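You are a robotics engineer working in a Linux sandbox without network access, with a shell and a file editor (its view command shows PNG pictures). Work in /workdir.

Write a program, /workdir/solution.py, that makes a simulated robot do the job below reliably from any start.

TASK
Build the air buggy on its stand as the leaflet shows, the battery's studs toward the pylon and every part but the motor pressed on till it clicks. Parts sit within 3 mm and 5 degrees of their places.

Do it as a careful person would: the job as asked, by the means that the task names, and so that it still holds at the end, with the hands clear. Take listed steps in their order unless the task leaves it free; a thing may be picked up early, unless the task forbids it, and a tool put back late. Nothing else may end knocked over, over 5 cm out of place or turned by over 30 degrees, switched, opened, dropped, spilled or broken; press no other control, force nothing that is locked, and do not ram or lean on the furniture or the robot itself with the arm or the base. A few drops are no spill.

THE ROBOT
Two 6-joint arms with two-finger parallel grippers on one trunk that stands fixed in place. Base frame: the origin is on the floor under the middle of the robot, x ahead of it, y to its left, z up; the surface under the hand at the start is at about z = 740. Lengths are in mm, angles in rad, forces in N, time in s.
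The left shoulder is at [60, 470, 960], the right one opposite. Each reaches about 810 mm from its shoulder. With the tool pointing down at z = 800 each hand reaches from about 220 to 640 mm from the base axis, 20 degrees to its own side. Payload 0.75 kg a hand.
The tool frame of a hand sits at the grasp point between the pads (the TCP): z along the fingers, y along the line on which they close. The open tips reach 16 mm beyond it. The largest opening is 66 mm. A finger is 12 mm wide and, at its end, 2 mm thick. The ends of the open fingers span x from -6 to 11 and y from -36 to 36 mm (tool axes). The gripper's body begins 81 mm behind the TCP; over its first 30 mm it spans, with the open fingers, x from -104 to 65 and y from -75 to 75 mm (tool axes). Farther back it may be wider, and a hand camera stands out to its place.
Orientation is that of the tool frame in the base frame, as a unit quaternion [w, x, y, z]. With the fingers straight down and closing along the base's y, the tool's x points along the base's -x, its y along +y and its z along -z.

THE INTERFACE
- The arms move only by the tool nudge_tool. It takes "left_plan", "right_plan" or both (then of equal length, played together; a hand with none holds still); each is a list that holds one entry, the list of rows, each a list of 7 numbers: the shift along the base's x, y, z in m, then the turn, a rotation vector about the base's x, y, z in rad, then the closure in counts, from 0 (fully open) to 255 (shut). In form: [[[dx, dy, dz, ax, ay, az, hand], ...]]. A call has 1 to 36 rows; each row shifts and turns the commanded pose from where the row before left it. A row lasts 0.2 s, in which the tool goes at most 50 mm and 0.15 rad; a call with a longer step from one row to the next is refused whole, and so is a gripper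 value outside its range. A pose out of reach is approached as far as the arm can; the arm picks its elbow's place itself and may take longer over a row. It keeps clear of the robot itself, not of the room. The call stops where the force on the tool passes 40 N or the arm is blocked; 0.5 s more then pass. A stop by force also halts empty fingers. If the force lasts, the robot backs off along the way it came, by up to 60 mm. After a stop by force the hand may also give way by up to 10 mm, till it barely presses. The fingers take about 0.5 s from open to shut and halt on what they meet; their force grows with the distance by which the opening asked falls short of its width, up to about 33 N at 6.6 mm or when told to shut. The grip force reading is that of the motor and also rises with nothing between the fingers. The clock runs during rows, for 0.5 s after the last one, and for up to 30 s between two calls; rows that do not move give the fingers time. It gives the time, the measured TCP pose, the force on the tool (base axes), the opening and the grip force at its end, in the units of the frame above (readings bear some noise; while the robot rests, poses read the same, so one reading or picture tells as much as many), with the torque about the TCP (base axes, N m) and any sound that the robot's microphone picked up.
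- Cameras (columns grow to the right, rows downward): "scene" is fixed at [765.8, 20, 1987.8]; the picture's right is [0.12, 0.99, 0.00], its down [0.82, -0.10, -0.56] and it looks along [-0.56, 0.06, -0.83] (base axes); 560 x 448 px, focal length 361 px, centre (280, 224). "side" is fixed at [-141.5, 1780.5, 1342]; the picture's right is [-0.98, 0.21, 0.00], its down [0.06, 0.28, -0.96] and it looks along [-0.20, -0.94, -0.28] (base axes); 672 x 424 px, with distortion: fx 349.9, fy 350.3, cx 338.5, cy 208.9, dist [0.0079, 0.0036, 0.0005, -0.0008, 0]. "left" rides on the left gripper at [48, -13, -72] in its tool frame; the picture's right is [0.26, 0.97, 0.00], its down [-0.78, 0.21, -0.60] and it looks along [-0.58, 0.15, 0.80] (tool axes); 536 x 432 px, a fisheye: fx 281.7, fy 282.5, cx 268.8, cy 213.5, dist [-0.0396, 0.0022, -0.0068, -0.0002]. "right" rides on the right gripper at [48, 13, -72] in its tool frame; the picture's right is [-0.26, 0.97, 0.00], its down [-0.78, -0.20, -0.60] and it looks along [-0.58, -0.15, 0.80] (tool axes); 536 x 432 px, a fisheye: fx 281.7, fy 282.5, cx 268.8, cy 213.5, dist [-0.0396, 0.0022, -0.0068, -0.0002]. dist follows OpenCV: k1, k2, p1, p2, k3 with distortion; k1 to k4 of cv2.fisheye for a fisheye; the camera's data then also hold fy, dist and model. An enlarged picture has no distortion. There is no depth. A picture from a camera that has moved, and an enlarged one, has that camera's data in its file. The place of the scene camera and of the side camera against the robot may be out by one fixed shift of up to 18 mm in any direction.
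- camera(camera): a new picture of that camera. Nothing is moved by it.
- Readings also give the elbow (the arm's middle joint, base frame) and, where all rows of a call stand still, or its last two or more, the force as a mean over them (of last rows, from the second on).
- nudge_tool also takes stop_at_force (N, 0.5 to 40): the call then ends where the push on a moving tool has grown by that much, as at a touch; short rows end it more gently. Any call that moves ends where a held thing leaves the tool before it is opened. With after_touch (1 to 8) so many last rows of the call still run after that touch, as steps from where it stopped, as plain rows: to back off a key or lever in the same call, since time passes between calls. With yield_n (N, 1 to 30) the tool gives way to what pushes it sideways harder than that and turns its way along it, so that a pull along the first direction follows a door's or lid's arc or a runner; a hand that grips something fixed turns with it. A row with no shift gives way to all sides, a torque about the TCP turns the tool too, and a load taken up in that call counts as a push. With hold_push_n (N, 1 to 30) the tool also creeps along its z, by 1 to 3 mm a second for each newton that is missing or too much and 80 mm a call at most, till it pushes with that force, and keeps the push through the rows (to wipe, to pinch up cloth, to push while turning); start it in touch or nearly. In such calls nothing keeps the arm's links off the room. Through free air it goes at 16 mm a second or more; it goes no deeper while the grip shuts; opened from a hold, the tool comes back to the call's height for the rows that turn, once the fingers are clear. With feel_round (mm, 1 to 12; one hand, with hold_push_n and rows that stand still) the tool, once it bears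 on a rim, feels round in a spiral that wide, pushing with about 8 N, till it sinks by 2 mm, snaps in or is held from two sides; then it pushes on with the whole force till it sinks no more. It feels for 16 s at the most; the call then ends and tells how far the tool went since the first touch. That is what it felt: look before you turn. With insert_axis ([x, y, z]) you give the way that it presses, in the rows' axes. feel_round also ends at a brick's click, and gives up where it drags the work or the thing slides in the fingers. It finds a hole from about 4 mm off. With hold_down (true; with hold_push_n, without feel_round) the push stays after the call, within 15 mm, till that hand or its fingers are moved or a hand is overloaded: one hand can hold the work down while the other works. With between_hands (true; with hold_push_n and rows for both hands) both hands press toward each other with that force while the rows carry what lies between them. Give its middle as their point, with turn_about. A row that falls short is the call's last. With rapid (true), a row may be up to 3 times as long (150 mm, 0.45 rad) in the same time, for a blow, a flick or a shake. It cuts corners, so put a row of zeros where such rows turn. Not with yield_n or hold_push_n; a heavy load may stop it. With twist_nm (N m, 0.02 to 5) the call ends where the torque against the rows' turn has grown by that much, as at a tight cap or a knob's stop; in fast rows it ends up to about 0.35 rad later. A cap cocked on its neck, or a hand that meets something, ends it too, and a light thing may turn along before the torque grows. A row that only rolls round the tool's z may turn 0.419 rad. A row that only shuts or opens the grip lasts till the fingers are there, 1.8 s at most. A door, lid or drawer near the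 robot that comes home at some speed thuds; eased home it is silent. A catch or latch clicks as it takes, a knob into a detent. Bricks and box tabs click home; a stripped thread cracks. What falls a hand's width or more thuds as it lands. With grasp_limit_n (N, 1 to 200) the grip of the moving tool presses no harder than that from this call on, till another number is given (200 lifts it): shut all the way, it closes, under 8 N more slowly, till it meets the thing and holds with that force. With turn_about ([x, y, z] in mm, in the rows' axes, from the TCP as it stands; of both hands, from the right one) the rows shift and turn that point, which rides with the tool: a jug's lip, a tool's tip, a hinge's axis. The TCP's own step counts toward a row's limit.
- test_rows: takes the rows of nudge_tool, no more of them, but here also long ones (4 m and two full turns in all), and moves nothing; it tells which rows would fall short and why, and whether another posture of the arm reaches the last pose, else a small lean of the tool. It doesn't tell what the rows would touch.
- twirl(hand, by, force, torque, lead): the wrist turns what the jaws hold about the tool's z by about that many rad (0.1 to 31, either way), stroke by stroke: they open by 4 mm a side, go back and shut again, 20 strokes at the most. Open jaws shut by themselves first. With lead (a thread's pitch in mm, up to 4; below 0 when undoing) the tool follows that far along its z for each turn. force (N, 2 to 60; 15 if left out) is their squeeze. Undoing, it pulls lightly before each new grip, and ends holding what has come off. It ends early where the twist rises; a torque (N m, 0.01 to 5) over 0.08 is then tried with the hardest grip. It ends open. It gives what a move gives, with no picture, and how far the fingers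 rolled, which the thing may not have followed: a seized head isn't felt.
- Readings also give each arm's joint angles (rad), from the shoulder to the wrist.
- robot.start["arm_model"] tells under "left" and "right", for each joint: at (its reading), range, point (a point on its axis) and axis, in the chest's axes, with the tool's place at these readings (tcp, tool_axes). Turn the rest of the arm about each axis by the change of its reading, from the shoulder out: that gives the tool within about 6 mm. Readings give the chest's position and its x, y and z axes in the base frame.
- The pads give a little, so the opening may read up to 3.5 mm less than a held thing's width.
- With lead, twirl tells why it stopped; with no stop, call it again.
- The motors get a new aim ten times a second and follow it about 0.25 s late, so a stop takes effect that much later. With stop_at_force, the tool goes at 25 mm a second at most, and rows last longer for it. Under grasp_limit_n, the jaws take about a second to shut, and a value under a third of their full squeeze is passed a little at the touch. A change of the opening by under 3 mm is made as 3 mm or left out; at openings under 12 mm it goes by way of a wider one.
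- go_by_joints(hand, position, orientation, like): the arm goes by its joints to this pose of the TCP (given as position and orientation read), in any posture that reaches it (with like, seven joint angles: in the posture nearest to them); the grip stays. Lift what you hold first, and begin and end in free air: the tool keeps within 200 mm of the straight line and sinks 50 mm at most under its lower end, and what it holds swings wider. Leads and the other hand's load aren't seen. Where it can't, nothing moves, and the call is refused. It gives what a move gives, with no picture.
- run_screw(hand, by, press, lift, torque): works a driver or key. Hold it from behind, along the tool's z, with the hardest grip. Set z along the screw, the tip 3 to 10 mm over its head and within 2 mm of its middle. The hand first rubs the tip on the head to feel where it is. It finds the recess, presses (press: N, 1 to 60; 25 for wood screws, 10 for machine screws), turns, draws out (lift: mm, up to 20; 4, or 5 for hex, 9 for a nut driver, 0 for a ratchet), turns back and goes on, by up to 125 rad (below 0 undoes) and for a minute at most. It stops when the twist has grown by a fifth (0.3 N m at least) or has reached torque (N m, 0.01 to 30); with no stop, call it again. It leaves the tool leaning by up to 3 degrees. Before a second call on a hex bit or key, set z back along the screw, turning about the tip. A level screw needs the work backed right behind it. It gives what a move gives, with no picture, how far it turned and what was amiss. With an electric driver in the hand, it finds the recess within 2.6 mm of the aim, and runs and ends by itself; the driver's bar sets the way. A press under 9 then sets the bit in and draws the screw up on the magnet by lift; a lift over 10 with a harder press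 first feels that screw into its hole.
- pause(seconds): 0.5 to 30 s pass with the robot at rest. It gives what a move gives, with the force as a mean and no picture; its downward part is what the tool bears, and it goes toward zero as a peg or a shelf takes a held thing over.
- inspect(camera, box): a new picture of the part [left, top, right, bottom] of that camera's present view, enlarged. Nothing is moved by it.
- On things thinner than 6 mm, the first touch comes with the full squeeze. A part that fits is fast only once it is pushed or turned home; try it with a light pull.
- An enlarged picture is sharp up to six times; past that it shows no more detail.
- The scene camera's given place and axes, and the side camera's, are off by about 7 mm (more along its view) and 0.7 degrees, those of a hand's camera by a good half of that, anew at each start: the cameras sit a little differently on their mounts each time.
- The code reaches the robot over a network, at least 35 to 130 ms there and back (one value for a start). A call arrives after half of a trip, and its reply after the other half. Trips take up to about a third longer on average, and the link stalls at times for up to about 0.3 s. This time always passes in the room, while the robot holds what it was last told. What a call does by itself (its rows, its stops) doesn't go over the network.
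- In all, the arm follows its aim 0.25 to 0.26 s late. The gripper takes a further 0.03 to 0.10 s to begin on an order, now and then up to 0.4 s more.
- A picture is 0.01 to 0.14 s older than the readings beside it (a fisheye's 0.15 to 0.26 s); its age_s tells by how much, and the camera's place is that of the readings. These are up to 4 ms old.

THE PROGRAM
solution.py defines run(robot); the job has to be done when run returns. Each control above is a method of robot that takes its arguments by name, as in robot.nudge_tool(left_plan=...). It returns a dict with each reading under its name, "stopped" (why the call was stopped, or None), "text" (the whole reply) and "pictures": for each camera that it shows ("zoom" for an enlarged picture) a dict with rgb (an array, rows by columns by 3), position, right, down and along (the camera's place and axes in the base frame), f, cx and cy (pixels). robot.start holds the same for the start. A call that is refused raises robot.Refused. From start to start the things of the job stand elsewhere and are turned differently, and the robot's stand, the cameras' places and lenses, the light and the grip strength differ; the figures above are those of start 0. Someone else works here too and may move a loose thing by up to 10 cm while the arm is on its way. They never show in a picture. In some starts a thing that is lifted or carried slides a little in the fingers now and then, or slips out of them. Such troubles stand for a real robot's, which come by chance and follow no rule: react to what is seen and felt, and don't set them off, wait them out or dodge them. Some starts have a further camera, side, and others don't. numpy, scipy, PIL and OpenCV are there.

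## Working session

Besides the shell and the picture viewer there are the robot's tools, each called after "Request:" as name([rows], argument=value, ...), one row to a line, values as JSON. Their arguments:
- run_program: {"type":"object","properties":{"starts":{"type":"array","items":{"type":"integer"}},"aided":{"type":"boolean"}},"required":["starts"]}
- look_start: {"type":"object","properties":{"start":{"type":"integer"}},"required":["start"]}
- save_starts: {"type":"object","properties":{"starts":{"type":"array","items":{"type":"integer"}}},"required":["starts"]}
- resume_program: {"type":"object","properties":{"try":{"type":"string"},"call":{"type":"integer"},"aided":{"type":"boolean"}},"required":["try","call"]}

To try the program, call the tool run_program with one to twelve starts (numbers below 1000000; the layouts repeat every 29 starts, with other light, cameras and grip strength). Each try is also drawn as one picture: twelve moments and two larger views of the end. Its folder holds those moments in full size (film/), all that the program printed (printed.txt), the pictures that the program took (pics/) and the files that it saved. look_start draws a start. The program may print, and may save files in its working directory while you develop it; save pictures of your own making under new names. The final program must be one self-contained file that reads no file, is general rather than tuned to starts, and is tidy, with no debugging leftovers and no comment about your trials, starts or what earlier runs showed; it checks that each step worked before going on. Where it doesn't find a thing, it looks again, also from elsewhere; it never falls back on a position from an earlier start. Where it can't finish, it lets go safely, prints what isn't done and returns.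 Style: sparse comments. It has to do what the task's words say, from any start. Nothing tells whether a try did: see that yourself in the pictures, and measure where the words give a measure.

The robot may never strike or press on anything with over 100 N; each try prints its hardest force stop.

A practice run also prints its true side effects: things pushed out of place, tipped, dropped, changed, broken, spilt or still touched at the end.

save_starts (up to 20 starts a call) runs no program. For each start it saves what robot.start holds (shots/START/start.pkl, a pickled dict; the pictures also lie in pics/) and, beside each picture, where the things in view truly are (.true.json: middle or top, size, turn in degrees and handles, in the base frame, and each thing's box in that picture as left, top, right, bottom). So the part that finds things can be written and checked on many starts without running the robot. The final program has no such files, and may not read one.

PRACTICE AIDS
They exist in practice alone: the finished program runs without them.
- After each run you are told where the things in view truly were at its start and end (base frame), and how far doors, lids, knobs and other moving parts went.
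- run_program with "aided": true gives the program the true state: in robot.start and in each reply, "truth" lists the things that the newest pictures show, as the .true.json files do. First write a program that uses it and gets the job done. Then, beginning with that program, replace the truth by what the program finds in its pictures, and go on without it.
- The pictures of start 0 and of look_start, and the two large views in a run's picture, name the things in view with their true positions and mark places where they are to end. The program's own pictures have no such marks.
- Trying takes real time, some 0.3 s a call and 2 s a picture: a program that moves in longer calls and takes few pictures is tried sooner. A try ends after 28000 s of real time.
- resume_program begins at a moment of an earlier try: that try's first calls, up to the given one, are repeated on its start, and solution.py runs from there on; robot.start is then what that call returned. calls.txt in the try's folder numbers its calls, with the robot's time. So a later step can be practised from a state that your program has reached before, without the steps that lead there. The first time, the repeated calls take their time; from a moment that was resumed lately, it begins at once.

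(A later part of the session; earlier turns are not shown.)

```bash
cd /workdir/dev && cat a_geom.py b_vision.py c_models.py
```

```text
"""Builds the air buggy with two soft arms, guided by edge models fitted to the hand cameras' pictures.

Lengths are in mm, angles in rad, forces in N. Poses are 4x4 matrices. Every part is modelled as it
sits on the finished buggy: x across it, y toward the pylon, z up.
"""
import functools
import itertools

import cv2
import numpy as np
from scipy.spatial import ConvexHull
from scipy.spatial.transform import Rotation

X, Y, Z = np.eye(3)
DEG = np.pi / 180


class Trouble(Exception):
    pass


# ---------------------------------------------------------------- poses

def turn(vector):
    return cv2.Rodrigues(np.asarray(vector, float))[0]


def turn_of(matrix):
    return Rotation.from_matrix(matrix).as_rotvec()


def pose(place=(0, 0, 0), rotation=np.eye(3)):
    out = np.eye(4)
    out[:3, :3], out[:3, 3] = rotation, place
    return out


def spin(vector):
    return pose(rotation=turn(vector))


def inverse(a):
    return pose(-a[:3, :3].T @ a[:3, 3], a[:3, :3].T)


def carry(a, points):
    return np.asarray(points, float) @ a[:3, :3].T + a[:3, 3]


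def shifted(a, step):
    """The pose moved by step[:3] and turned about its own origin by step[3:], in the outer axes."""
    return pose(a[:3, 3] + step[:3], turn(step[3:]) @ a[:3, :3] if len(step) > 3 else a[:3, :3])


def gap(a, b):
    """The step that takes pose a to pose b."""
    return np.r_[b[:3, 3] - a[:3, 3], turn_of(b[:3, :3] @ a[:3, :3].T)]


def size(v):
    return np.linalg.norm(v, axis=-1)


def unit(v):
    return v / (size(v)[..., None] + 1e-12)


def skew(v):
    return np.cross(np.eye(3), v)


def lever(frame, point):
    """What a step of the frame, in its own axes, does to a pose that rides on it at the point."""
    axes = frame[:3, :3]
    return np.block([[axes, skew(frame[:3, 3] - point) @ axes], [0 * axes, axes]])


def spread(shift, tilt, axes=np.eye(3)):
    """Covariance of a step, from its deviations (mm, degrees) along the given axes."""
    both = np.kron(np.eye(2), axes)
    return both @ np.diag(np.r_[np.ones(3) * shift, np.ones(3) * tilt * DEG] ** 2) @ both.T


# ---------------------------------------------------------------- shapes

class Solid:
    """A convex piece of a shape. A plain one only hides or blocks; its edges aren't looked for."""

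    def __init__(self, points, plain=False):
        hull = ConvexHull(np.asarray(points, float))
        self.points, self.plain = hull.points[hull.vertices], plain
        self.planes = np.unique(hull.equations.round(5), axis=0)
        self.low, self.high, self.volume = self.points.min(0), self.points.max(0), hull.volume
        self.middle = (self.low + self.high) / 2
        self.radius = size(self.points - self.middle).max()
        normals = hull.equations[:, :3]
        self.edges = [(*hull.points[np.delete(hull.simplices[i], k)], normals[i], normals[j])
                      for i, near in enumerate(hull.neighbors) for k, j in enumerate(near)
                      if i < j and normals[i] @ normals[j] < 0.9999]

    def distance(self, points):
        return (points @ self.planes[:, :3].T + self.planes[:, 3]).max(1)

    def blocks(self, points, eye):
        """Which of the sight lines from the points to the eye pass through the piece."""
        rays, out = eye - points, np.zeros(len(points), bool)
        along = np.clip(((self.middle - points) * rays).sum(1) / (rays * rays).sum(1), 0, 1)
        near = size(points + along[:, None] * rays - self.middle) < self.radius
        if near.any():
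            slope = rays[near] @ self.planes[:, :3].T + 1e-9
            cut = -(points[near] @ self.planes[:, :3].T + self.planes[:, 3] + 0.04) / slope
            out[near] = np.where(slope < 0, cut, 0).max(1).clip(0) < np.where(slope > 0, cut, 1).min(1).clip(None, 1)
        return out


def corners(xs, ys, zs):
    return list(itertools.product(*[(-v, v) if np.isscalar(v) else v for v in (xs, ys, zs)]))


def block(xs, ys, zs, plain=False):
    return Solid(corners(xs, ys, zs), plain)


def bevelled(x, y, low, high, bevel):
    return Solid(corners(x, y, (low, high - bevel)) + corners(x - bevel, y - bevel, [high]))


def ring(radius, height, at=(0, 0), axis=2, sides=32):
    angle = np.arange(sides) * 2 * np.pi / sides
    points = np.c_[at[0] + radius * np.cos(angle), at[1] + radius * np.sin(angle)]
    return np.insert(points, axis, height, axis=1)


def lathe(profile, at=(0, 0), axis=2, sides=32, plain=False):
    return Solid(np.vstack([ring(r, h, at, axis, sides) for r, h in profile]), plain)


def walls(axis, outer, thick, half, low, high, chamfer, middle=0):
    """Two facing walls across the x or y axis, with their inner top edges chamfered."""
    inner = outer - thick
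    section = [(outer, low), (outer, high), (inner + chamfer, high), (inner, high - chamfer), (inner, low)]
    return [Solid(np.array([(s * a, b, z) if axis == 0 else (b, s * a, z) for a, z in section for b in (-half, half)]) + middle * Y)
            for s in (-1, 1)]


def frame(x, y, thick, *heights):
    return walls(0, x, thick, y, *heights) + walls(1, y, thick, x, *heights)


class Shape:
    """Convex solids and closed outlines drawn on them, with points sampled along all their edges."""

    def __init__(self, solids, outlines=(), pitch=0.8):
        self.solids, self.outlines = solids, outlines
        self.points = np.vstack([s.points for s in solids])
        self.low, self.high = self.points.min(0), self.points.max(0)
        self.middle, self.radius = (self.low + self.high) / 2, size(self.high - self.low) / 2
        edges = [e for s in solids if not s.plain for e in s.edges]
        count = len(edges)
        for line, normal in outlines:
            line = np.asarray(line, float)
            edges += [(a, b, normal, normal) for a, b in zip(line, np.roll(line, -1, 0))]
        rows = []
        for k, (a, b, n1, n2) in enumerate(edges):
            n = max(1, round(size(b - a) / pitch))
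            rows += [np.r_[a + (b - a) * (i + 0.5) / n, (b - a) / n, n1, n2, k >= count] for i in range(n)]
        rows = np.reshape(rows, (-1, 13))
        rows = rows[(rows[:, 12] > 0) | ~self.seam(rows)]
        self.at, self.run, self.left, self.right = (rows[:, i:i + 3] for i in (0, 3, 6, 9))
        self.crease = ((self.left * self.right).sum(1) < 0.88) | (rows[:, 12] > 0)
        skin = np.vstack([np.linspace(a, b, int(size(b - a) / max(2, size(b - a) / 12)) + 2) for s in solids for a, b, *_ in s.edges])
        self.skin = skin[np.unique((skin / 1.5).round(), axis=0, return_index=True)[1]]

    def distance(self, points):
        return np.min([s.distance(points) for s in self.solids], axis=0)

    def nearest(self, points, limit):
        """The least distance of the points from the shape, or the limit."""
        points = points[((points > self.low - limit) & (points < self.high + limit)).all(1)]
        for solid in self.solids if len(points) else ():
            near = points[((points > solid.low - limit) & (points < solid.high + limit)).all(1)]
            limit = min(limit, solid.distance(near).min()) if len(near) else limit
        return limit

    def seam(self, rows):
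        """Edge samples that are buried, or where the face goes on in a neighbouring solid."""
        at, run = rows[:, :3], unit(rows[:, 3:6])
        out = self.distance(at) < -0.02
        for mine, other in ((rows[:, 6:9], rows[:, 9:12]), (rows[:, 9:12], rows[:, 6:9])):
            onward = np.cross(run, mine)
            beyond = at + 0.1 * onward * np.sign((onward * other).sum(1))[:, None]
            out |= ((self.distance(beyond - 0.01 * mine) < 0) & (self.distance(beyond + 0.01 * mine) > 0)
                    & (self.distance(at + 0.03 * unit(mine + other)) > 0))
        return out

    def hides(self, points, eye):
        out = np.zeros(len(points), bool)
        for solid in self.solids:
            out[~out] = solid.blocks(points[~out], eye)
        return out

    def seen(self, eye):
        """The edge samples that show from the eye, as creases or as the outline."""
        a, b = ((eye - self.at) * self.left).sum(1) > 0, ((eye - self.at) * self.right).sum(1) > 0
        index = np.flatnonzero(np.where(self.crease, a | b, a != b))
        return index[~self.hides(self.at[index], eye)]


def clearance(first, second, limit):
    """The least distance between two lists of (shape, pose), or the limit."""
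    for (a, at), (b, bt) in itertools.product(first, second):
        if size(carry(at, a.middle) - carry(bt, b.middle)) < a.radius + b.radius + limit:
            between = inverse(at) @ bt
            limit = min(a.nearest(carry(between, b.skin), limit), b.nearest(carry(inverse(between), a.skin), limit))
        if limit <= 0:
            break
    return limit


def joined(bodies):
    return Shape([Solid(carry(at, s.points), s.plain) for shape, at in bodies for s in shape.solids],
                 [(carry(at, line), at[:3, :3] @ normal) for shape, at in bodies for line, normal in shape.outlines])


# ---------------------------------------------------------------- pictures

class Picture:
    """An enlarged, undistorted picture with its edge strength by direction."""

    def __init__(self, data, camera=np.eye(4)):
        self.camera = camera
        self.rgb, self.f, self.centre = data['rgb'], data['f'], np.array([data['cx'], data['cy']]) - 0.5
        self.limit = np.array(self.rgb.shape[1::-1])
        self.smooth = cv2.GaussianBlur(self.rgb.astype(np.float32), (0, 0), 0.9)
        gx, gy = (cv2.Sobel(self.smooth, -1, *order, scale=1 / 8) for order in ((1, 0), (0, 1)))
        self.tensor = np.dstack([(gx * gx).sum(2), (gx * gy).sum(2), (gy * gy).sum(2)])
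        light = cv2.GaussianBlur(self.smooth.mean(2), (0, 0), 3)
        self.floor = 0.9 + 0.016 * light + 0.8 * np.sqrt(np.median(self.tensor[..., 0] + self.tensor[..., 2]))
        self.maps = {}

    def project(self, points):
        return self.f * points[:, :2] / np.maximum(points[:, 2:], 1) + self.centre

    def ray(self, pixel):
        return unit(np.r_[(pixel - self.centre) / self.f, 1])

    def inside(self, pixels, border=4):
        return ((pixels > border) & (pixels < self.limit - 1 - border)).all(-1)

    @staticmethod
    def strength(tensor, nx, ny, floor):
        across = tensor[..., 0] * nx * nx + 2 * tensor[..., 1] * nx * ny + tensor[..., 2] * ny * ny
        along = tensor[..., 0] + tensor[..., 2] - across
        clean = np.maximum(np.sqrt(np.abs(across)) - 1.5 * np.sqrt(np.abs(along)), 0) / floor
        return np.sqrt(np.abs(across)), clean ** 2 / (1 + clean ** 2)

    def edges_near(self, pixels, normals, reach):
        """For each pixel the offset along its normal to the likeliest edge, and how sure that edge is."""
        steps = np.arange(-np.ceil(reach) - 1, np.ceil(reach) + 1.1, 0.5)
        grid = (pixels[:, None] + steps[:, None] * normals[:, None]).astype(np.float32)
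        tensor, floor = (cv2.remap(m, grid, None, cv2.INTER_LINEAR, borderMode=cv2.BORDER_REPLICATE)
                         for m in (self.tensor, self.floor))
        raw, sure = self.strength(tensor, normals[:, :1], normals[:, 1:], floor)
        before, here, after = raw[:, :-4], raw[:, 2:-2], raw[:, 4:]
        peak = (here >= raw[:, 1:-3]) & (here > raw[:, 3:-1]) & (here > before) & (here > after)
        best = (peak * sure[:, 2:-2] * np.exp(-(steps[2:-2] / reach) ** 2 * 1.5)).argmax(1)
        pick = np.arange(len(pixels)), best
        fine = 0.5 * (after[pick] - before[pick]) / np.maximum(2 * here[pick] - before[pick] - after[pick], 1e-6)
        return steps[2:-2][best] + np.clip(fine, -0.6, 0.6), (peak * sure[:, 2:-2])[pick]

    def votes(self, pixels, normals, weights, reach, cell):
        """Mean edge support of the pixels for each shift by whole cells within the reach."""
        if cell not in self.maps:
            angles = np.arange(12) * np.pi / 12
            maps = [self.strength(self.tensor, np.float32(np.cos(a)), np.float32(np.sin(a)), self.floor)[1] for a in angles]
            self.maps[cell] = np.stack([cv2.GaussianBlur(cv2.dilate(m, np.ones((cell | 1, cell | 1))), (0, 0), 0.5 * cell)
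                                        [::cell, ::cell] for m in maps])
        n = int(np.ceil(reach / cell))
        windows = np.lib.stride_tricks.sliding_window_view(
            np.pad(self.maps[cell], ((0, 0), (n, n + 1), (n, n + 1))), (2 * n + 1, 2 * n + 1), axis=(1, 2))
        way = np.round(np.arctan2(normals[:, 1], normals[:, 0]) * 12 / np.pi).astype(int) % 12
        u, v = np.round(pixels / cell).astype(int).T
        return np.tensordot(weights / weights.sum(), windows[way, v, u], 1), np.arange(-n, n + 1) * cell


class Fit:
    """Fits a shape's pose to a picture. Inside, poses are in the camera's frame.

    screens are (shape, pose) pairs that may hide it; riders are shapes that hide it and move with it.
    """

    def __init__(self, picture, shape, screens=(), riders=()):
        self.picture, self.shape, self.riders = picture, shape, riders
        self.screens = [(s, inverse(at) @ picture.camera) for s, at in screens]

    def samples(self, at):
        eye = inverse(at)[:3, 3]
        index = self.shape.seen(eye)
        for shape in self.riders:
            index = index[~shape.hides(self.shape.at[index], eye)]
        for shape, back in self.screens:
            index = index[~shape.hides(carry(back @ at, self.shape.at[index]), back[:3, 3])]
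        return index

    def trace(self, at, index):
        points = carry(at, self.shape.at[index])
        pixels = self.picture.project(points)
        run = self.picture.project(points + self.shape.run[index] @ at[:3, :3].T) - pixels
        keep = self.picture.inside(pixels) & (points[:, 2] > 15)
        return points[keep], pixels[keep], unit(run[keep, ::-1] * [1, -1]), size(run[keep])

    def slide(self, at, index, reach):
        """The edge support after the best of the sideways shifts up to the reach (mm), and that pose."""
        points, pixels, normals, length = self.trace(at, index)
        if len(points) < 12:
            return 0, at
        scale = self.picture.f / np.median(points[:, 2])
        reach = max(reach * scale, 4)
        thin = slice(None, None, len(points) // 300 + 1)
        votes, shifts = self.picture.votes(pixels[thin], normals[thin], length[thin], reach, 2 if reach < 25 else 4 if reach < 60 else 6)
        votes = votes * (1 - 0.1 * (shifts[:, None] ** 2 + shifts ** 2) / reach ** 2)
        v, u = np.unravel_index(votes.argmax(), votes.shape)
        return votes.max(), shifted(at, np.array([shifts[u], shifts[v], 0]) / scale)

    def equations(self, at, index, reach):
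        points, pixels, normals, length = self.trace(at, index)
        if not len(points):
            return np.zeros((0, 6)), length, length, length
        offset, sure = self.picture.edges_near(pixels, normals, reach)
        slope = np.c_[normals, -(normals * points[:, :2]).sum(1) / points[:, 2]] * (self.picture.f / points[:, 2:])
        return np.c_[slope, np.cross(points - at[:3, 3], slope)], offset, sure, length

    def refine(self, at, prior, doubt, reaches=(9, 7, 5, 4, 3, 2.5, 2, 2)):
        """Returns the share of the edges that the picture bears out, the pose and its covariance."""
        belief = np.linalg.inv(doubt)
        for k, reach in enumerate(reaches):
            if k % 4 == 0:
                index = self.samples(at)
            slope, offset, sure, length = self.equations(at, index, reach)
            step, pull = np.zeros(6), gap(at, prior)
            for _ in range(3):
                weight = sure * length / 25 / (1 + ((offset - slope @ step) / (0.3 * reach)) ** 2) ** 2
                firm = belief + slope.T @ (slope * weight[:, None])
                step = np.linalg.solve(firm, belief @ pull + slope.T @ (weight * offset))
            at = shifted(at, step)
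        support = (length * np.minimum(2 * sure, 1) * np.exp(-((offset - slope @ step) / 1.4) ** 2)).sum()
        return support / (length.sum() + 60), at, np.linalg.inv(firm)

    def best(self, guesses, doubt, tries=8, keep=4):
        """The best fit near any of the guessed poses. Takes and gives poses and covariances in the base frame."""
        camera = self.picture.camera
        axes = np.kron(np.eye(2), camera[:3, :3])
        doubt = axes.T @ doubt @ axes
        reach = 2.5 * np.sqrt(np.diag(doubt)[:2].max())
        draws = np.random.default_rng(0).normal(size=(tries, 6)) @ np.linalg.cholesky(doubt).T
        draws[0], starts = 0, []
        for prior in inverse(camera) @ np.reshape(guesses, (-1, 4, 4)):
            index, ray = self.samples(prior), unit(prior[:3, 3])
            starts += [(*self.slide(shifted(prior, np.r_[ray * (ray @ d[:3]), d[3:]]), index, reach), prior) for d in draws]
        fits = []
        for _, at, prior in sorted(starts, key=lambda s: -s[0])[:keep]:
            score, at, covariance = self.refine(at, prior, doubt)
            fits.append((score - 0.002 * gap(prior, at) @ np.linalg.solve(doubt, gap(prior, at)), at, prior))
        _, at, prior = max(fits, key=lambda f: f[0])
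        score, at, covariance = self.refine(at, prior, doubt, (5, 3, 2, 2))
        shown(self, at, score)  #dev
        return score, camera @ at, axes @ covariance @ axes.T


# ---------------------------------------------------------------- the kit

MAT = -32


def chassis():
    solids = [block(28, (-98, 85), (-4.6, 0)), *frame(16, 26.8, 2.5, 0, 8, 1.2), *frame(13.2, 10.2, 2.8, 0, 12, 1.2, 62),
              block(37, 30, (MAT, -4.6), True), block(23, 50, (MAT, -4.6), True)]
    for s in (-1, 1):
        solids += [lathe([(2.5, 0), (2.5, 9.2), (1.7, 10)], (s * 16, -89)), lathe([(6.8, 0), (6.8, 11)], (s * 7, -54)),
                   block((s * 29, s * 37), 25, (-4.6, 1), True)]
        for y in (-58, 58):
            solids += [lathe([(2, s * 30), (2, s * 39.4), (1.4, s * 40)], (y, -10), 0, 16),
                       lathe([(4, s * 28), (4, s * 30)], (y, -10), 0, 16),
                       block((s * 24, s * 28), (y - 7, y + 7), (-15, -4.6), True)]
    return Shape(solids, [(ring(3.37, 11, (s * 7, -54)), Z) for s in (-1, 1)])


def wheel():
    tyre = lathe([(19.2, -6.5), (21, -5), (21, 5), (19.2, 6.5)], axis=0, sides=48)
    rings = ((15, -1), (15, 1), (5, -1), (3.3, -1), (4.5, 1))
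    return Shape([tyre], [(ring(r, s * 6.5, axis=0), s * X) for r, s in rings])


def battery():
    body = Solid(corners(13.25, (-24, 21), (0, 16)) + corners(12.05, (-22.8, 19.8), [17.2]))
    return Shape([body] + [lathe([(3.2, 21), (3.2, 24)], (x, 8.2), 1) for x in (-6.3, 6.3)])


def cab():
    roof = Solid(corners(17, (-16, 27), [21]) + corners(15, (-4, 25), [36]))
    lines = [(ring(4.2, 47, (0, 11)), Z),
             ([(-14, -14.7, 22.9), (14, -14.7, 22.9), (13, -5.9, 33.9), (-13, -5.9, 33.9)], unit(np.array([0, -5, 4])))]
    lines += [([(s * 16.75, -9, 24), (s * 16.75, 21, 24), (s * 15.45, 20, 34), (s * 15.45, -2, 34)], s * X) for s in (-1, 1)]
    return Shape([block(18.65, 29.5, (0, 21)), roof, lathe([(7, 36), (7, 47)], (0, 11))], lines)


def switch():
    return Shape([bevelled(13, 8, 0, 12.7, 1), lathe([(5, 12.7), (5, 15.7), (4, 16.7)])]
                 + [lathe([(1.4, -10), (2, -9.4), (2, 0)], (x, 0), sides=16) for x in (-7, 7)])


def bumper():
    return Shape([block(30, 7, (0, 13.5))], [(ring(2.85, 13.5, (x, 0)), Z) for x in (-16, 16)])


def pylon():
    head = Solid(corners(10, 7, [40]) + corners(12.9, 15.5, (44, 47)))
    return Shape([block(10, 7, (0, 40)), head, *walls(0, 12.9, 2.6, 12.9, 47, 53, 1.2), *walls(1, 15.5, 2.6, 12.9, 47, 51, 1)])


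def motor():
    section = np.array([(i * x, 0, k * z) for x, z in ((5.8, 7.5), (8.3, 5.4), (9.7, 2.5), (10, 0)) for i in (-1, 1) for k in (-1, 1)])
    can = Solid(np.vstack([section * [1 - b / 10, 0, 1 - b / 7.5] + y * Y for y, b in ((-12.5, .9), (-11.6, 0), (11.6, 0), (12.5, .9))]))
    return Shape([can, lathe([(3, 12.5), (3, 14)], axis=1, sides=16), lathe([(1, 14), (1, 22)], axis=1, sides=12)],
                 [([(-5, -7.5, s * 7.5), (5, -7.5, s * 7.5)], s * Z) for s in (-1, 1)])


def clamp():
    return Shape([bevelled(15.5, 8, 13.2, 17.2, 1.2)] + [block((s * 15.5, s * 13), 8, (0, 13.2)) for s in (-1, 1)])


def beacon():
    return Shape([lathe([(7, 0), (7, 10.7)]), lathe([(6, 10.7), (6, 16), (5.5, 20.2), (2.5, 23)]),
                  lathe([(1.4, -10), (2, -9.4), (2, 0)], sides=16)])


def propeller():
    stations = np.array([(6, 3.1, 1.5), (9, 5.1, 2.6), (13, 7.5, 3.1), (17, 9.3, 3), (21, 9.8, 3), (24.5, 8.7, 3), (27.3, 6.6, 3), (29.5, 3.7, 1.8)])
    solids, lines = [lathe([(6.2, 2), (6.2, 15), (5.2, 16)], axis=1)], []
    for k in range(3):
        lead, trail = (carry(spin(Y * k * 120 * DEG), stations[:, [1, 2, 0]] * [s, s, 1] + 7.15 * Y) for s in (1, -1))
        lines.append((np.vstack([lead, trail[::-1]]), Y))
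        inner = [0.9 * a + 0.1 * b for a, b in ((lead, trail), (trail, lead))]
        solids += [Solid([edge[j] - t * Y for edge in inner for j in (i, i + 1) for t in (0.3, 1)], True) for i in range(len(lead) - 1)]
    return Shape(solids, lines)


def turns(axis, count):
    return np.array([spin(axis * 2 * np.pi * k / count) for k in range(count)])


class Kind:
    """A kind of part.

    It goes on along `way` and is guided over the last `travel` mm, while the other hand bears down on the work
    with the force `steady`; if it has a `top`, it is let go first and then pressed there. `twins` are the turns that leave it looking the same. `sites` are the
    (middle, axis, width, cost) of its grips. It is laid out in the pose `stored` above the mat, maybe in a holder.
    """

    def __init__(self, name, shape, colour, seats, travel, sites, way=-Z, twins=turns(Z, 1), stored=pose(), holder=None, steady=0, top=None):
        self.name, self.shape, self.colour, self.seats, self.travel, self.sites = name, shape, colour, seats, travel, sites
        self.way, self.twins, self.stored, self.holder, self.steady = way, twins, stored, holder and Shape(holder), steady
        self.top = top


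def tube(radius, height, x=0):
    return lathe([(radius, -height), (radius, -0.2)], (x, 0), sides=16, plain=True)


CHASSIS = Kind('chassis', chassis(), 'wood', [], 0, [], stored=pose(-MAT * Z))
WHEEL = Kind('wheel', wheel(), 'black', [pose((s * 36.7, y, -10), turn(Z * np.pi * (s < 0))) for s in (1, -1) for y in (-58, 58)], 10,
             [((x, 0, z), Y, 42, c) for x, z, c in ((0, 1, 0), (2, 1, .2), (2, 3, .4), (3.5, 3, .9), (2, 6, 1.5), (4, 6, 2.5), (6, 2, 2.5), (6, 6, 4))], way=-X, twins=turns(X, 24),
             stored=pose(21 * Z), holder=[block(10, 12, (-21, -13), True), block(7, 17, (-21, -17.5), True)], steady=20)
BATTERY = Kind('battery', battery(), 'purple', [pose()], 8,
               [((0, -1.5, z), X, 26.5, c) for z, c in ((8.6, 0), (13, .2), (15, .6), (16.5, 1.5))]
               + [((0, -1.5, 8.6), Z, 17.2, 1)])
CAB = Kind('cab', cab(), 'teal', [pose()], 8,
           [((0, y, z), X, 37.3, c) for y, z, c in ((0, 12, 0), (0, 16, .3), (-12, 14, 1), (12, 14, 1))]
           + [((0, 0, 14), Y, 59, 3)])
SWITCH = Kind('switch', switch(), 'red', [pose((0, -54, 11))], 10,
              [((0, 0, z), axis, w, c) for axis, w in ((X, 26), (Y, 16)) for z, c in ((6, 0), (8.5, .3), (10.5, 1))],
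              twins=turns(Z, 2), stored=pose(11.3 * Z), holder=[tube(7, 11.3, x) for x in (-7, 7)], steady=10)
BUMPER = Kind('bumper', bumper(), 'white', [pose((0, -89, 0))], 10,
              [((0, 0, z), Y, 14, c) for z, c in ((6.75, 0), (9, .3), (11, 1))] + [((0, 0, 6.75), Z, 13.5, 1), ((0, 0, 8), X, 60, 4)],
              twins=turns(Z, 2), steady=22)
PYLON = Kind('pylon', pylon(), 'blue', [pose((0, 62, 0))], 12,
             [((0, 0, 47), X, 25.8, 0), ((0, 0, 46.5), Y, 31, 0), ((0, 0, 28), X, 20, 0), ((0, 0, 24), Y, 14, 0)],
             twins=turns(Z, 2), holder=[block(15.7, 12.7, (0, 12), True)], steady=14, top=47)
MOTOR = Kind('motor', motor(), 'red', [pose((0, 62, 54.5))], 6,
             [((0, 0, z), X, 20, c) for z, c in ((0, 0), (2.5, .2), (4, .6), (5.5, 2))] + [((0, 0, 0), Z, 15, 2)],
             twins=turns(Y, 2), stored=pose(15.3 * Z), holder=[block(10, 12, (-15.3, -7.6), True)])
CLAMP = Kind('clamp', clamp(), 'yellow', [pose((0, 62, 48.8))], 4.2,
             [((0, 0, z), X, 31, c) for z, c in ((12, 0), (8.6, .5))] + [((x, 0, 11), Y, 16, 3) for x in (-11, 11)],
             twins=turns(Z, 2), steady=14, top=17.2)
BEACON = Kind('beacon', beacon(), 'red', [pose((0, 11, 47))], 10,
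              [((0, 0, z), X, 14, c) for z, c in ((6, 0), (8, .3), (10, 1))],
              twins=turns(Z, 24), stored=pose(11.3 * Z), holder=[tube(8.3, 11.3)])
PROPELLER = Kind('propeller', propeller(), 'orange', list(pose((0, 76.3, 54.5)) @ turns(Y, 24)[:8]), 8,
                 [((0, y, 0), turn(Y * a * DEG) @ X, 12.4, c) for a in range(0, 60, 15) for y, c in ((12, 0), (13.5, .4), (15, 1), (16, 2))],
                 way=-Y, twins=turns(Y, 3), stored=pose(12 * Z, turn(X * 90 * DEG)),
                 holder=[lathe([(4, -12), (4, 0)], axis=1, sides=16, plain=True)], steady=22)
LEAFLET = [WHEEL] * 4 + [BATTERY, CAB, SWITCH, BUMPER, PYLON, MOTOR, CLAMP, PROPELLER, BEACON]
BACKDROP = Shape([Solid(corners((170, 400), 250, [MAT]) + corners((280, 400), 250, [190]), True)])

PAD = 13


@functools.cache
def hand(opening, body=True):
    """The gripper in its tool frame, with a margin round its body; only the fingers' ends have edges to look for."""
    solids = [block(35, 82, (-130, -74), True), block((-111, 72), 35, (-145, -74), True),
              block((30, 76), 38, (-110, -68), True), block(40, 55, (-230, -125), True)] if body else []
    for s in (-1, 1):
        tip, knee, root = (np.array(corners(xs, (s * (opening / 2 + a), s * (opening / 2 + b)), [z])) for xs, a, b, z in
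                           ((4.9, -0.15, 2, 16), ((-17.4, 12.3), 3.4, 17.8, -20), ((-33, 25), 8, 31, -70)))
        solids += [Solid(np.vstack([tip, knee])), Solid(np.vstack([knee, root]), True)]
    return Shape(solids)
```

```bash
cd /workdir/dev && cat d_kin.py e_arm.py f_plan.py
```

```text
# ---------------------------------------------------------------- the arms' geometry

SIDE = {'left': -1, 'right': 1}
UPPER, FORE, HAND = np.array([60., 0, 300]), 300., 199.7
LOWEST = np.array([-3.05, -1.81, 0.30, -3.05, -1.83, -3.05])
HIGHEST = np.array([3.05, 1.22, 3.10, 3.05, 2.19, 3.05])


def chain(shoulder, q):
    """The tool's pose, and a point on and the direction of each joint's axis."""
    waist = turn(Z * q[0])
    upper = waist @ turn(Y * q[1])
    fore = upper @ turn(Y * q[2])
    rolled = fore @ turn(Z * q[3])
    tool = rolled @ turn(Y * q[4]) @ turn(Z * q[5])
    elbow = shoulder + upper @ UPPER
    wrist = elbow + FORE * fore[:, 2]
    return (pose(wrist + HAND * tool[:, 2], tool), np.array([shoulder, shoulder, elbow, wrist, wrist, wrist]),
            np.array([Z, waist[:, 1], waist[:, 1], fore[:, 2], rolled[:, 1], tool[:, 2]]))


def jacobian(shoulder, q, point=(0, 0, 0)):
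    tool, points, axes = chain(shoulder, q)
    return np.vstack([np.cross(axes, carry(tool, point) - points).T, axes.T])


def joints_for(shoulder, tools):
    """Joint angles (elbow up, wrist bent down) for one or many tool poses; NaN where they are out of reach."""
    tools = np.asarray(tools)
    x, y, z = np.moveaxis(tools[..., :3, 3] - HAND * tools[..., :3, 2] - shoulder, -1, 0)
    out, length, upper = np.hypot(x, y), np.sqrt(x * x + y * y + z * z), size(UPPER)
    bend = (length ** 2 - upper ** 2 - FORE ** 2) / (2 * upper * FORE)
    bend = np.arccos(np.where(np.abs(bend) < 1, bend, np.nan))
    lift = np.arctan2(out, z) - np.arctan2(FORE * np.sin(bend), upper + FORE * np.cos(bend))
    crank, waist, slope = np.arctan2(UPPER[0], UPPER[2]), np.arctan2(y, x), lift + bend
    cw, sw, cs, ss = np.cos(waist), np.sin(waist), np.cos(slope), np.sin(slope)
    fore = np.stack([np.stack(axis, -1) for axis in ((cw * cs, sw * cs, -ss), (-sw, cw, 0 * cw), (cw * ss, sw * ss, cs))], -2)
    m = fore @ tools[..., :3, :3]
    return np.stack([waist, lift - crank, bend + crank, np.arctan2(m[..., 1, 2], m[..., 0, 2]),
                     np.arccos(np.clip(m[..., 2, 2], -1, 1)), np.arctan2(m[..., 2, 1], -m[..., 2, 0])], -1)


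# ---------------------------------------------------------------- moving an arm

STIFFNESS = np.array([55, 290, 265, 150, 175, 20]) * 1000.
PLAY = np.array([2, 14, 5, 2.5, 3, 3]) / 1000
OPEN, LEAD = 66, 66


class Stopped(Trouble):
    pass


class Arm:
    """One arm: its calibration, and moves that allow for the sag and the friction of its joints."""

    def __init__(self, robot, name):
        self.robot, self.name = robot, name
        self.shoulder = np.array([60, -470 * SIDE[name], 960.])
        self.flips = np.array([SIDE[name], 1, 1, SIDE[name], 1, SIDE[name]])
        self.offsets, self.base = np.zeros(6), self.shoulder.copy()
        self.sag, self.side, self.closure, self.clicks = np.array([0, -0.02, 0, 0, 0, 0]), np.zeros(6), 0, 0
        self.read(robot.start)
        self.lens = robot.start['pictures'].get(name) or robot.camera(camera=name)['pictures'][name]
        axes = Rotation.from_matrix(np.array([self.lens[k] for k in ('right', 'down', 'along')]).T).as_matrix()
        self.mount = inverse(chain(self.shoulder, self.q)[0]) @ pose(self.lens['position'], axes)
        self.home = pose([230, -400 * SIDE[name], 1010], np.diag([-1, 1, -1]))

    def read(self, reply):
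        q = np.delete(reply[self.name + '_joint angles'], 2) * self.flips
        slope = jacobian(self.shoulder, q)[:3]
        miss = reply[self.name + '_position'] - chain(self.shoulder, q)[0][:3, 3]
        self.q = q + slope.T @ np.linalg.solve(slope @ slope.T + 1e4 * np.eye(3), miss)
        self.width = reply[self.name + '_grip_width']
        self.force = np.array(reply.get(self.name + '_mean force', reply[self.name + '_force']))
        self.clicks += any(word in reply['text'].partition('heard:')[2] for word in ('snap', 'click'))
        trace(self, reply)  #dev

    def pose_at(self, q):
        return chain(self.base, q + self.offsets)[0]

    def joints(self, tools):
        return joints_for(self.base, tools) - self.offsets

    @property
    def tool(self):
        return self.pose_at(self.q)

    @property
    def camera(self):
        return self.tool @ self.mount

    def jump(self, tool):
        """Goes through free air to a commanded pose, which also tells where the command stands."""
        self.aim = self.joints(tool) + self.sag
        aim = chain(self.shoulder, self.aim)[0]
        self.read(self.robot.go_by_joints(hand=self.name, position=aim[:3, 3].tolist(),
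                                          orientation=np.roll(Rotation.from_matrix(aim[:3, :3]).as_quat(), 1).tolist(),
                                          like=np.insert(self.aim * self.flips, 2, 0).tolist()))
        self.side = np.zeros(6)

    def send(self, aims):
        rows, last = [], chain(self.shoulder, self.aim)[0]
        for aim in aims:
            step = gap(last, chain(self.shoulder, aim)[0])
            for q in np.linspace(self.aim, aim, int(max(size(step[:3]) / 40, size(step[3:]) / 0.125)) + 2)[1:]:
                tool = chain(self.shoulder, q)[0]
                rows.append([*(gap(last, tool) * [.001, .001, .001, 1, 1, 1]).round(9).tolist(), self.closure])
                last = tool
            self.aim = aim
        for k in range(0, len(rows), 36):
            reply = self.robot.nudge_tool(**{self.name + '_plan': [rows[k:k + 36]]})
            self.read(reply)
            if reply['stopped']:
                self.aim = self.q
                raise Stopped(f'the {self.name} arm was stopped: {reply["stopped"]}')

    def follow(self, path):
        aims, last = [], self.q
        for q in path:
            self.side = np.clip(self.side + (q - last) / 0.002, -1, 1)
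            aims.append(q + self.sag + PLAY * self.side)
            last = q
        self.send(aims + aims[-1:])
        self.sag += 0.4 * np.clip(self.aim - self.q - self.sag - PLAY * self.side, -0.02, 0.02)

    def slide(self, goal, pace=8):
        """A straight move that slows toward its end."""
        start = self.tool
        step = gap(start, goal)
        share = np.linspace(0, 1, int(1.5 * max(size(step[:3]), 200 * size(step[3:])) / pace) + 3)[1:]
        path = self.joints([shifted(start, step * s) for s in 1 - (1 - share) ** 1.5])
        if np.isnan(path).any():
            raise Trouble(f'the {self.name} arm cannot reach that far')
        self.follow(path)

    def miss(self, goal, point):
        tool = self.tool
        return np.r_[carry(goal, point) - carry(tool, point), gap(tool, goal)[3:]]

    def correct(self, goal, point, way, slack):
        """One small step toward the goal. The point of the tool frame counts most, and less along the way."""
        weight = np.kron(np.diag([1., 20]), np.eye(3))
        weight[:3, :3] -= (1 - slack) * np.outer(way, way)
        slope = weight @ jacobian(self.base, self.q + self.offsets, point)
        miss, lag = weight @ self.miss(goal, point), self.aim - self.q - self.sag
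        effort = np.array([10., 10, 10, 5, 5, 1])
        step = np.linalg.solve(slope.T @ slope + np.diag(effort ** 2), slope.T @ miss)
        if step[1] * lag[1] < 0.3 * PLAY[1] * abs(step[1]) and abs(step[1]) < 0.004:
            effort[1] = 2000
            step = np.linalg.solve(slope.T @ slope + np.diag(effort ** 2), slope.T @ miss)
        moving, sign = np.abs(step) * size(slope.T) > 0.15, np.sign(step)
        lag = np.where(moving, sign * np.clip(sign * lag, 0.6 * PLAY, 2 * PLAY + 0.008), lag)
        self.side = np.where(moving, sign, self.side)
        self.send([self.q + 0.85 * step + self.sag + lag] * 2)

    def settle(self, goal, point=PAD * Z, way=Z, across=0.35, along=0.8, tries=10):
        for _ in range(tries + 1):
            miss = self.miss(goal, point)
            ahead = miss[:3] @ way
            if size(miss[:3] - ahead * way) < across and abs(ahead) < along and size(miss[3:]) < 1.2 * DEG:
                return True
            self.correct(goal, point, way, 1 if abs(ahead) > along else 0.3)
        return False

    def bear(self, force, point, goal):
        """Presses with the force at the point of the tool frame, keeps the goal's attitude and gives way sideways.

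        The waist is so soft that a level push takes a long lead of the command. A little force across the
        push shortens that lead, and what exceeds LEAD is given only in the last row.
        """
        slope = jacobian(self.base, self.q + self.offsets, point)
        give, across = slope[:3, 0] * size(slope[:3, 0]) / STIFFNESS[0], unit(np.cross(force, Z))
        if abs(give @ force) > LEAD:
            force = force - across * np.clip((give @ force - LEAD * np.sign(give @ force)) / (give @ across), -4.5, 4.5)
        back = np.linalg.pinv(slope, 1e-5)
        self.side = np.clip(back[:, :3] @ unit(force) / 0.001, -1, 1)
        upright = back[:, 3:] @ np.clip(gap(self.tool, goal)[3:], -DEG, DEG) * 0.7
        rest, lead = self.q + upright + self.sag + PLAY * self.side, slope[:3].T @ force / STIFFNESS
        first = rest + lead * min(1, LEAD / (abs(give @ force) + 1))
        steps = int(size(slope[:3] @ (first - self.aim)) / 12) + 1
        self.send([*np.linspace(self.aim, first, steps + 1)[1:], rest + lead])

    def grip(self, width):
        closure = int(np.clip(round((OPEN - width) * 255 / OPEN), 0, 255))
        if closure != self.closure:
            self.closure = closure
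            self.send([self.aim] * 3)

    def fingers(self, body=True):
        return hand(round(2 * self.width) / 2, body)

    def photograph(self, points, margin):
        """An enlarged picture round the points, or None if they are out of view."""
        seen = carry(inverse(self.camera), points)
        seen = seen[seen[:, 2] > 0.4 * size(seen)]
        if not len(seen):
            return None
        flat = seen[:, :2] / seen[:, 2:]
        half = max(np.ptp(flat, axis=0).max() / 2 + margin / seen[:, 2].mean(), 0.14)
        square = (flat.min(0) + flat.max(0)) / 2 + half * np.array([(-1, -1), (-1, 1), (1, -1), (1, 1)])
        lens = self.lens
        matrix = np.array([[lens['f'], 0, lens['cx']], [0, lens['fy'], lens['cy']], [0, 0, 1.]])
        u, v = np.sort(cv2.fisheye.distortPoints(square[None], matrix, np.array(lens['dist'], float))[0].T)
        left, top, right, bottom = np.clip([u[1], v[1], u[2], v[2]], 0, np.tile(lens['rgb'].shape[1::-1], 2)).round().astype(int).tolist()
        if min(right - left, bottom - top) < 24:
            return None
        return Picture(self.robot.inspect(camera=self.name, box=[left, top, right, bottom])['pictures']['zoom'], self.camera)


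# ---------------------------------------------------------------- choosing poses and ways

ATTITUDES = np.array([spin(lean * DEG * (turn(Z * way * DEG) @ X)) @ spin(Z * roll * DEG) @ spin(Y * np.pi)
                      for lean in (0, 15, 30, 40, 48, 55, 62) for way in range(0, 360, 20 if lean else 360) for roll in range(0, 360, 20)])
YAWS = turns(Z, 24)
PLATFORM = 215, 875


def raised(poses, step):
    out = np.array(poses)
    out[..., :3, 3] += step
    return out


def strain(arm, tools):
    """How awkward the tool poses are for the arm; infinite where it cannot work."""
    q = arm.joints(tools)
    cost = (((1.05 - q[..., 2]).clip(0) / 0.25) ** 2 + ((0.8 - q[..., 4]).clip(0) / 0.3) ** 2 + 0.3 * q[..., 3] ** 2
            + 0.03 * q[..., 5] ** 2 + 2 * (1 + tools[..., 2, 2]) ** 2)
    fine = ((q > LOWEST + 0.15) & (q < HIGHEST - 0.15)).all(-1) & (q[..., 4] > 0.3) & (np.abs(q[..., 3]) < 2.4)
    return np.where(fine, cost, np.inf)


def effort(arm, tools, floor):
    """The strain of working at the tool poses, with room to lift the hand, its body clear of floor and platform."""
    body = np.vstack([s.points for s in hand(50).solids[:4]])
    cost = np.full(tools.shape[:-2], np.inf)
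    down = tools[..., 2, 2] < 0.1
    cost[down] = strain(arm, tools[down])
    fine = np.isfinite(cost)
    x, z = (tools[fine][:, i, :3] @ body.T + tools[fine][:, i, 3:] for i in (0, 2))
    free = (z > np.where(x < PLATFORM[0], PLATFORM[1], floor + 5)).all(1)
    cost[fine] = np.where(free, np.maximum(cost[fine], strain(arm, raised(tools[fine], 28 * Z))), np.inf)
    return cost


@functools.cache
def grips(kind):
    """Tool poses in the part's frame that hold it, with their widths and costs."""
    found = []
    for middle, axis, width, cost in kind.sites:
        first = kind.way if abs(kind.way @ axis) < 0.5 else Y
        for angle, y in itertools.product(range(0, 360, 10), (axis, -axis)):
            z = turn(axis * angle * DEG) @ first
            grip = pose(middle - PAD * z, np.c_[np.cross(y, z), y, z])
            if min(middle[2] - kind.shape.middle[2], z[2]) < 0.3 and clearance([(hand(width + 1.5), grip)], [(kind.shape, pose())], 1) > 0.1:
                found.append((grip, width, cost))
    return [np.array(column) for column in zip(*found)]


@functools.cache
def rests(kind):
    """The poses above the mat in which the part can lie, most stable first, without their twins."""
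    solids = kind.shape.solids
    hull = ConvexHull(kind.shape.points - np.average([s.middle for s in solids], 0, [s.volume for s in solids]))
    found = []
    for k in np.argsort(-hull.equations[:, 3]):
        down, corner = hull.equations[k, :3], hull.points[hull.simplices[k]]
        if (np.linalg.solve(corner.T, down) > -1e-3).all() and all((kind.twins[:, :3, :3] @ down @ d).max() < 0.96 for d in found):
            found.append(down)
    turned = [Rotation.align_vectors([-Z], [down])[0].as_matrix() for down in found]
    return np.array([pose(-(kind.shape.points @ r[2]).min() * Z, r) for r in turned])


def smooth(a, b, pace):
    """Joint angles from a to b, starting and ending gently."""
    length = max(size((b - a)[:3] * [550, 550, 350]) / pace, np.abs(b - a)[3:].sum() / 0.11)
    share = np.linspace(0, 1, int(1.3 * length) + 3)[1:, None]
    return a + (b - a) * (share - 0.6 * np.sin(2 * np.pi * share) / (2 * np.pi))


def balls(arm, tools, width):
    """Centres and radii of balls that cover the hand and the forearm at the tool poses."""
    fingers = [(x, s * (width / 2 + y), z, r) for s in (-1, 1) for x, y, z, r in ((0, 3, 6, 10), (-2, 10, -17, 18), (-4, 18, -52, 31))]
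    body = [(0, y, -103, 36) for y in (-52, -26, 0, 26, 52)] + [(-76, 0, -110, 42), (-42, 0, -110, 40), (46, 0, -94, 36), (0, 0, -150, 48)]
    fixed = np.array(fingers + body)
    centres = tools[..., None, :3, 3] + fixed[:, :3] @ np.swapaxes(tools[..., :3, :3], -1, -2)
    waist, lift = np.moveaxis(joints_for(arm.base, tools)[..., :2], -1, 0)
    out, up = UPPER[0] * np.cos(lift) + UPPER[2] * np.sin(lift), UPPER[2] * np.cos(lift) - UPPER[0] * np.sin(lift)
    elbow, wrist = arm.base + np.stack([out * np.cos(waist), out * np.sin(waist), up], -1), tools[..., :3, 3] - HAND * tools[..., :3, 2]
    return np.concatenate([centres, np.linspace(wrist, elbow, 6, axis=-2)], -2), np.r_[fixed[:, 3], [46] * 6]


def apart(first, second):
    return (size(first[0][..., None, :] - second[0]) - first[1][:, None] - second[1]).min((-1, -2))


def route(arm, goal, load, obstacles, other):
    """The lowest clear way through the joints to the goal. The load is a list of (shape, pose in the tool frame)."""
    def bodies(q):
        tool = arm.pose_at(q)
        return [(shape, tool @ at) for shape, at in [(arm.fingers(), pose()), *load]]

    def room(q):
        return min(clearance(bodies(q), obstacles, 20), apart(balls(arm, arm.pose_at(q), arm.width), other))

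    def lowest(q):
        return min(carry(at, shape.points)[:, 2].min() for shape, at in bodies(q))

    def lifted(q, height):
        for _ in range(3):
            q = q - np.eye(6)[1] * max(0, height - lowest(q)) / size(arm.pose_at(q)[:2, 3] - arm.base[:2])
        return q

    def clear(a, b):
        return all(room(q) >= min(14, *(m + 200 * size(q - e) for m, e in zip(margins, (start, end)))) for q in smooth(a, b, 12))

    start, end = arm.q, arm.joints(goal)
    if np.isnan(end).any():
        raise Trouble(f'the {arm.name} arm cannot reach that far')
    margins = [max(0.8 * room(q) - 1, 0.01) for q in (start, end)]
    for swing, rise in itertools.product((0, 0.12, 0.25), (0, 15, 30, 45, 60, 80, 110, 150)):
        height, aside = min(lowest(start), lowest(end)) + rise, np.eye(6)[0] * swing * -SIDE[arm.name]
        posts = [lifted(q, height) for q in (start, start + aside, end + aside, end)]
        if all(clear(a, b) for a, b in zip(posts, posts[1:]) if size(a - b) > 1e-4):
            posts = [start, *posts, end]
            return np.vstack([smooth(a, b, 30) for a, b in zip(posts, posts[1:]) if size(a - b) > 1e-4] + [[end]])
    raise Trouble(f'the {arm.name} arm finds no free way')


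def retreat(tool, way=0):
    return unit(Z - tool[:3, 2] - way)


def crowding(tool, opening, obstacles, least=0.8, way=0):
    room = min(clearance([(hand(min(opening, OPEN)), raised(tool, back * retreat(tool, way)))], obstacles, 5 + back / 5) - back / 5
               for back in (0, 12))
    return np.inf if room < least else ((5 - room) / 2.5) ** 2


class Bearing:
    """The poses in which an arm can bear down with its shut fingers on one of the spots, and their costs."""

    def __init__(self, arm, spots, costs, floor, obstacles):
        tips = np.array(corners(4.9, 2, [16])) @ np.swapaxes(ATTITUDES[:, :3, :3], 1, 2)
        reach = np.c_[tips[..., :2].mean(1), tips[..., 2].min(1)]
        tools = np.concatenate([raised(ATTITUDES, spot - reach) for spot in spots])
        cost = 0.4 * effort(arm, tools, floor) + np.repeat(costs, len(ATTITUDES))
        order = np.argsort(cost)[:np.isfinite(cost).sum()]
        self.arm, self.tools, self.cost, self.obstacles, self.extra = arm, tools[order], cost[order], obstacles, {}
        self.centres, self.radii = balls(arm, self.tools, 0)

    def crowded(self, k):
        if k not in self.extra:
            self.extra[k] = crowding(raised(self.tools[k], 5 * Z), 0, self.obstacles, 3.6)
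        return self.extra[k]

    def beside(self, other):
        """The cost and the tool pose of the best of them that keeps clear of the other arm's balls."""
        best = np.inf, None
        for first in range(0, len(self.cost), 150):
            if self.cost[first] > best[0] - 0.3:
                break
            room = apart((self.centres[first:first + 150], self.radii), other)
            cost = self.cost[first:first + 150] + np.where(room < 6, np.inf, ((36 - room).clip(0) / 16) ** 2)
            for k in np.argsort(cost):
                if cost[k] < best[0] and cost[k] + self.crowded(first + k) < best[0]:
                    best = cost[k] + self.crowded(first + k), self.tools[first + k]
        return best

    def paired(self, other):
        """The cost and the tool poses of the best pair of these poses and of the other arm's."""
        best = np.inf, None, None
        for k in range(0, len(self.cost), 3):
            if self.cost[k] + self.crowded(k) < best[0] - 2:
                cost, tool = other.beside((self.centres[k], self.radii))
                best = min(best, (self.cost[k] + self.crowded(k) + cost, self.tools[k], tool), key=lambda b: b[0])
        return best


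def first_move(arms, kind, starts, stops, seats, floor, hindrance, held=None):
    """The cheapest chain of grips that takes a part from one of the starts, by way of stops, to one of the seats.

    hindrance(arm, tool, width, start, seat) is the cost of what lies round a hand; held is the (arm, grip, width)
    that has the part already. Returns the chain's cost and its first move: the start, the arm, the tool's pose
    and opening there, the part's next pose, and whether that is a seat.
    """
    frames, widths, costs = grips(kind)
    if held:
        frames, widths, costs = np.r_[frames, [held[1]]], np.r_[widths, held[2]], np.r_[costs, 0]
    places = np.array([*starts, *stops, *seats])
    tools = places[:, None, None] @ (kind.twins @ frames[:, None])
    table, checked = np.array([effort(arm, tools, floor) for arm in arms]), set()
    if held:
        table[:, 0] = np.inf
        table[arms.index(held[0]), 0, -1, 0] = 0
        checked.add((arms.index(held[0]), 0, len(frames) - 1, 0))
    least = table.min(3)
    toll = np.r_[[np.inf] * len(starts), [6] * len(stops), [0] * len(seats)]
    seated = np.arange(len(places)) >= len(places) - len(seats)
    while True:
        value = np.where(seated, 0, np.inf)
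        for _ in range(4 if len(stops) else 1):
            onward = least + (value + toll)[:, None]
            total = least + (costs + onward.min(1))[:, None]
            value = np.where(seated, 0, total.min((0, 2)))
        start = here = value[:len(starts)].argmin()
        if not np.isfinite(value[start]):
            return np.inf, None
        moves, known = [], len(checked)
        while not seated[here] and len(moves) < 4:
            a, g = np.unravel_index(total[:, here].argmin(), total[:, here].shape)
            there = onward[a, :, g].argmin()
            ends = [(a, p, g, table[a, p, g].argmin()) for p in (here, there)]
            moves.append((start, arms[a], tools[ends[0][1:]], widths[g], places[there] @ kind.twins[ends[1][3]], seated[there]))
            for end in set(ends) - checked:
                p = end[1]
                checked.add(end)
                table[end] += hindrance(arms[a], tools[end[1:]], widths[g], p if p < len(starts) else start, places[p] if seated[p] else None)
                least[a, p, g] = table[a, p, g].min()
            here = there
        if len(checked) == known:
            note('chain', [(m[1].name, np.round(np.arccos(-m[2][2, 2]) / DEG), m[3], m[4][:3, 3].round()) for m in moves], known)  #dev
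            return value[start], moves[0]
```

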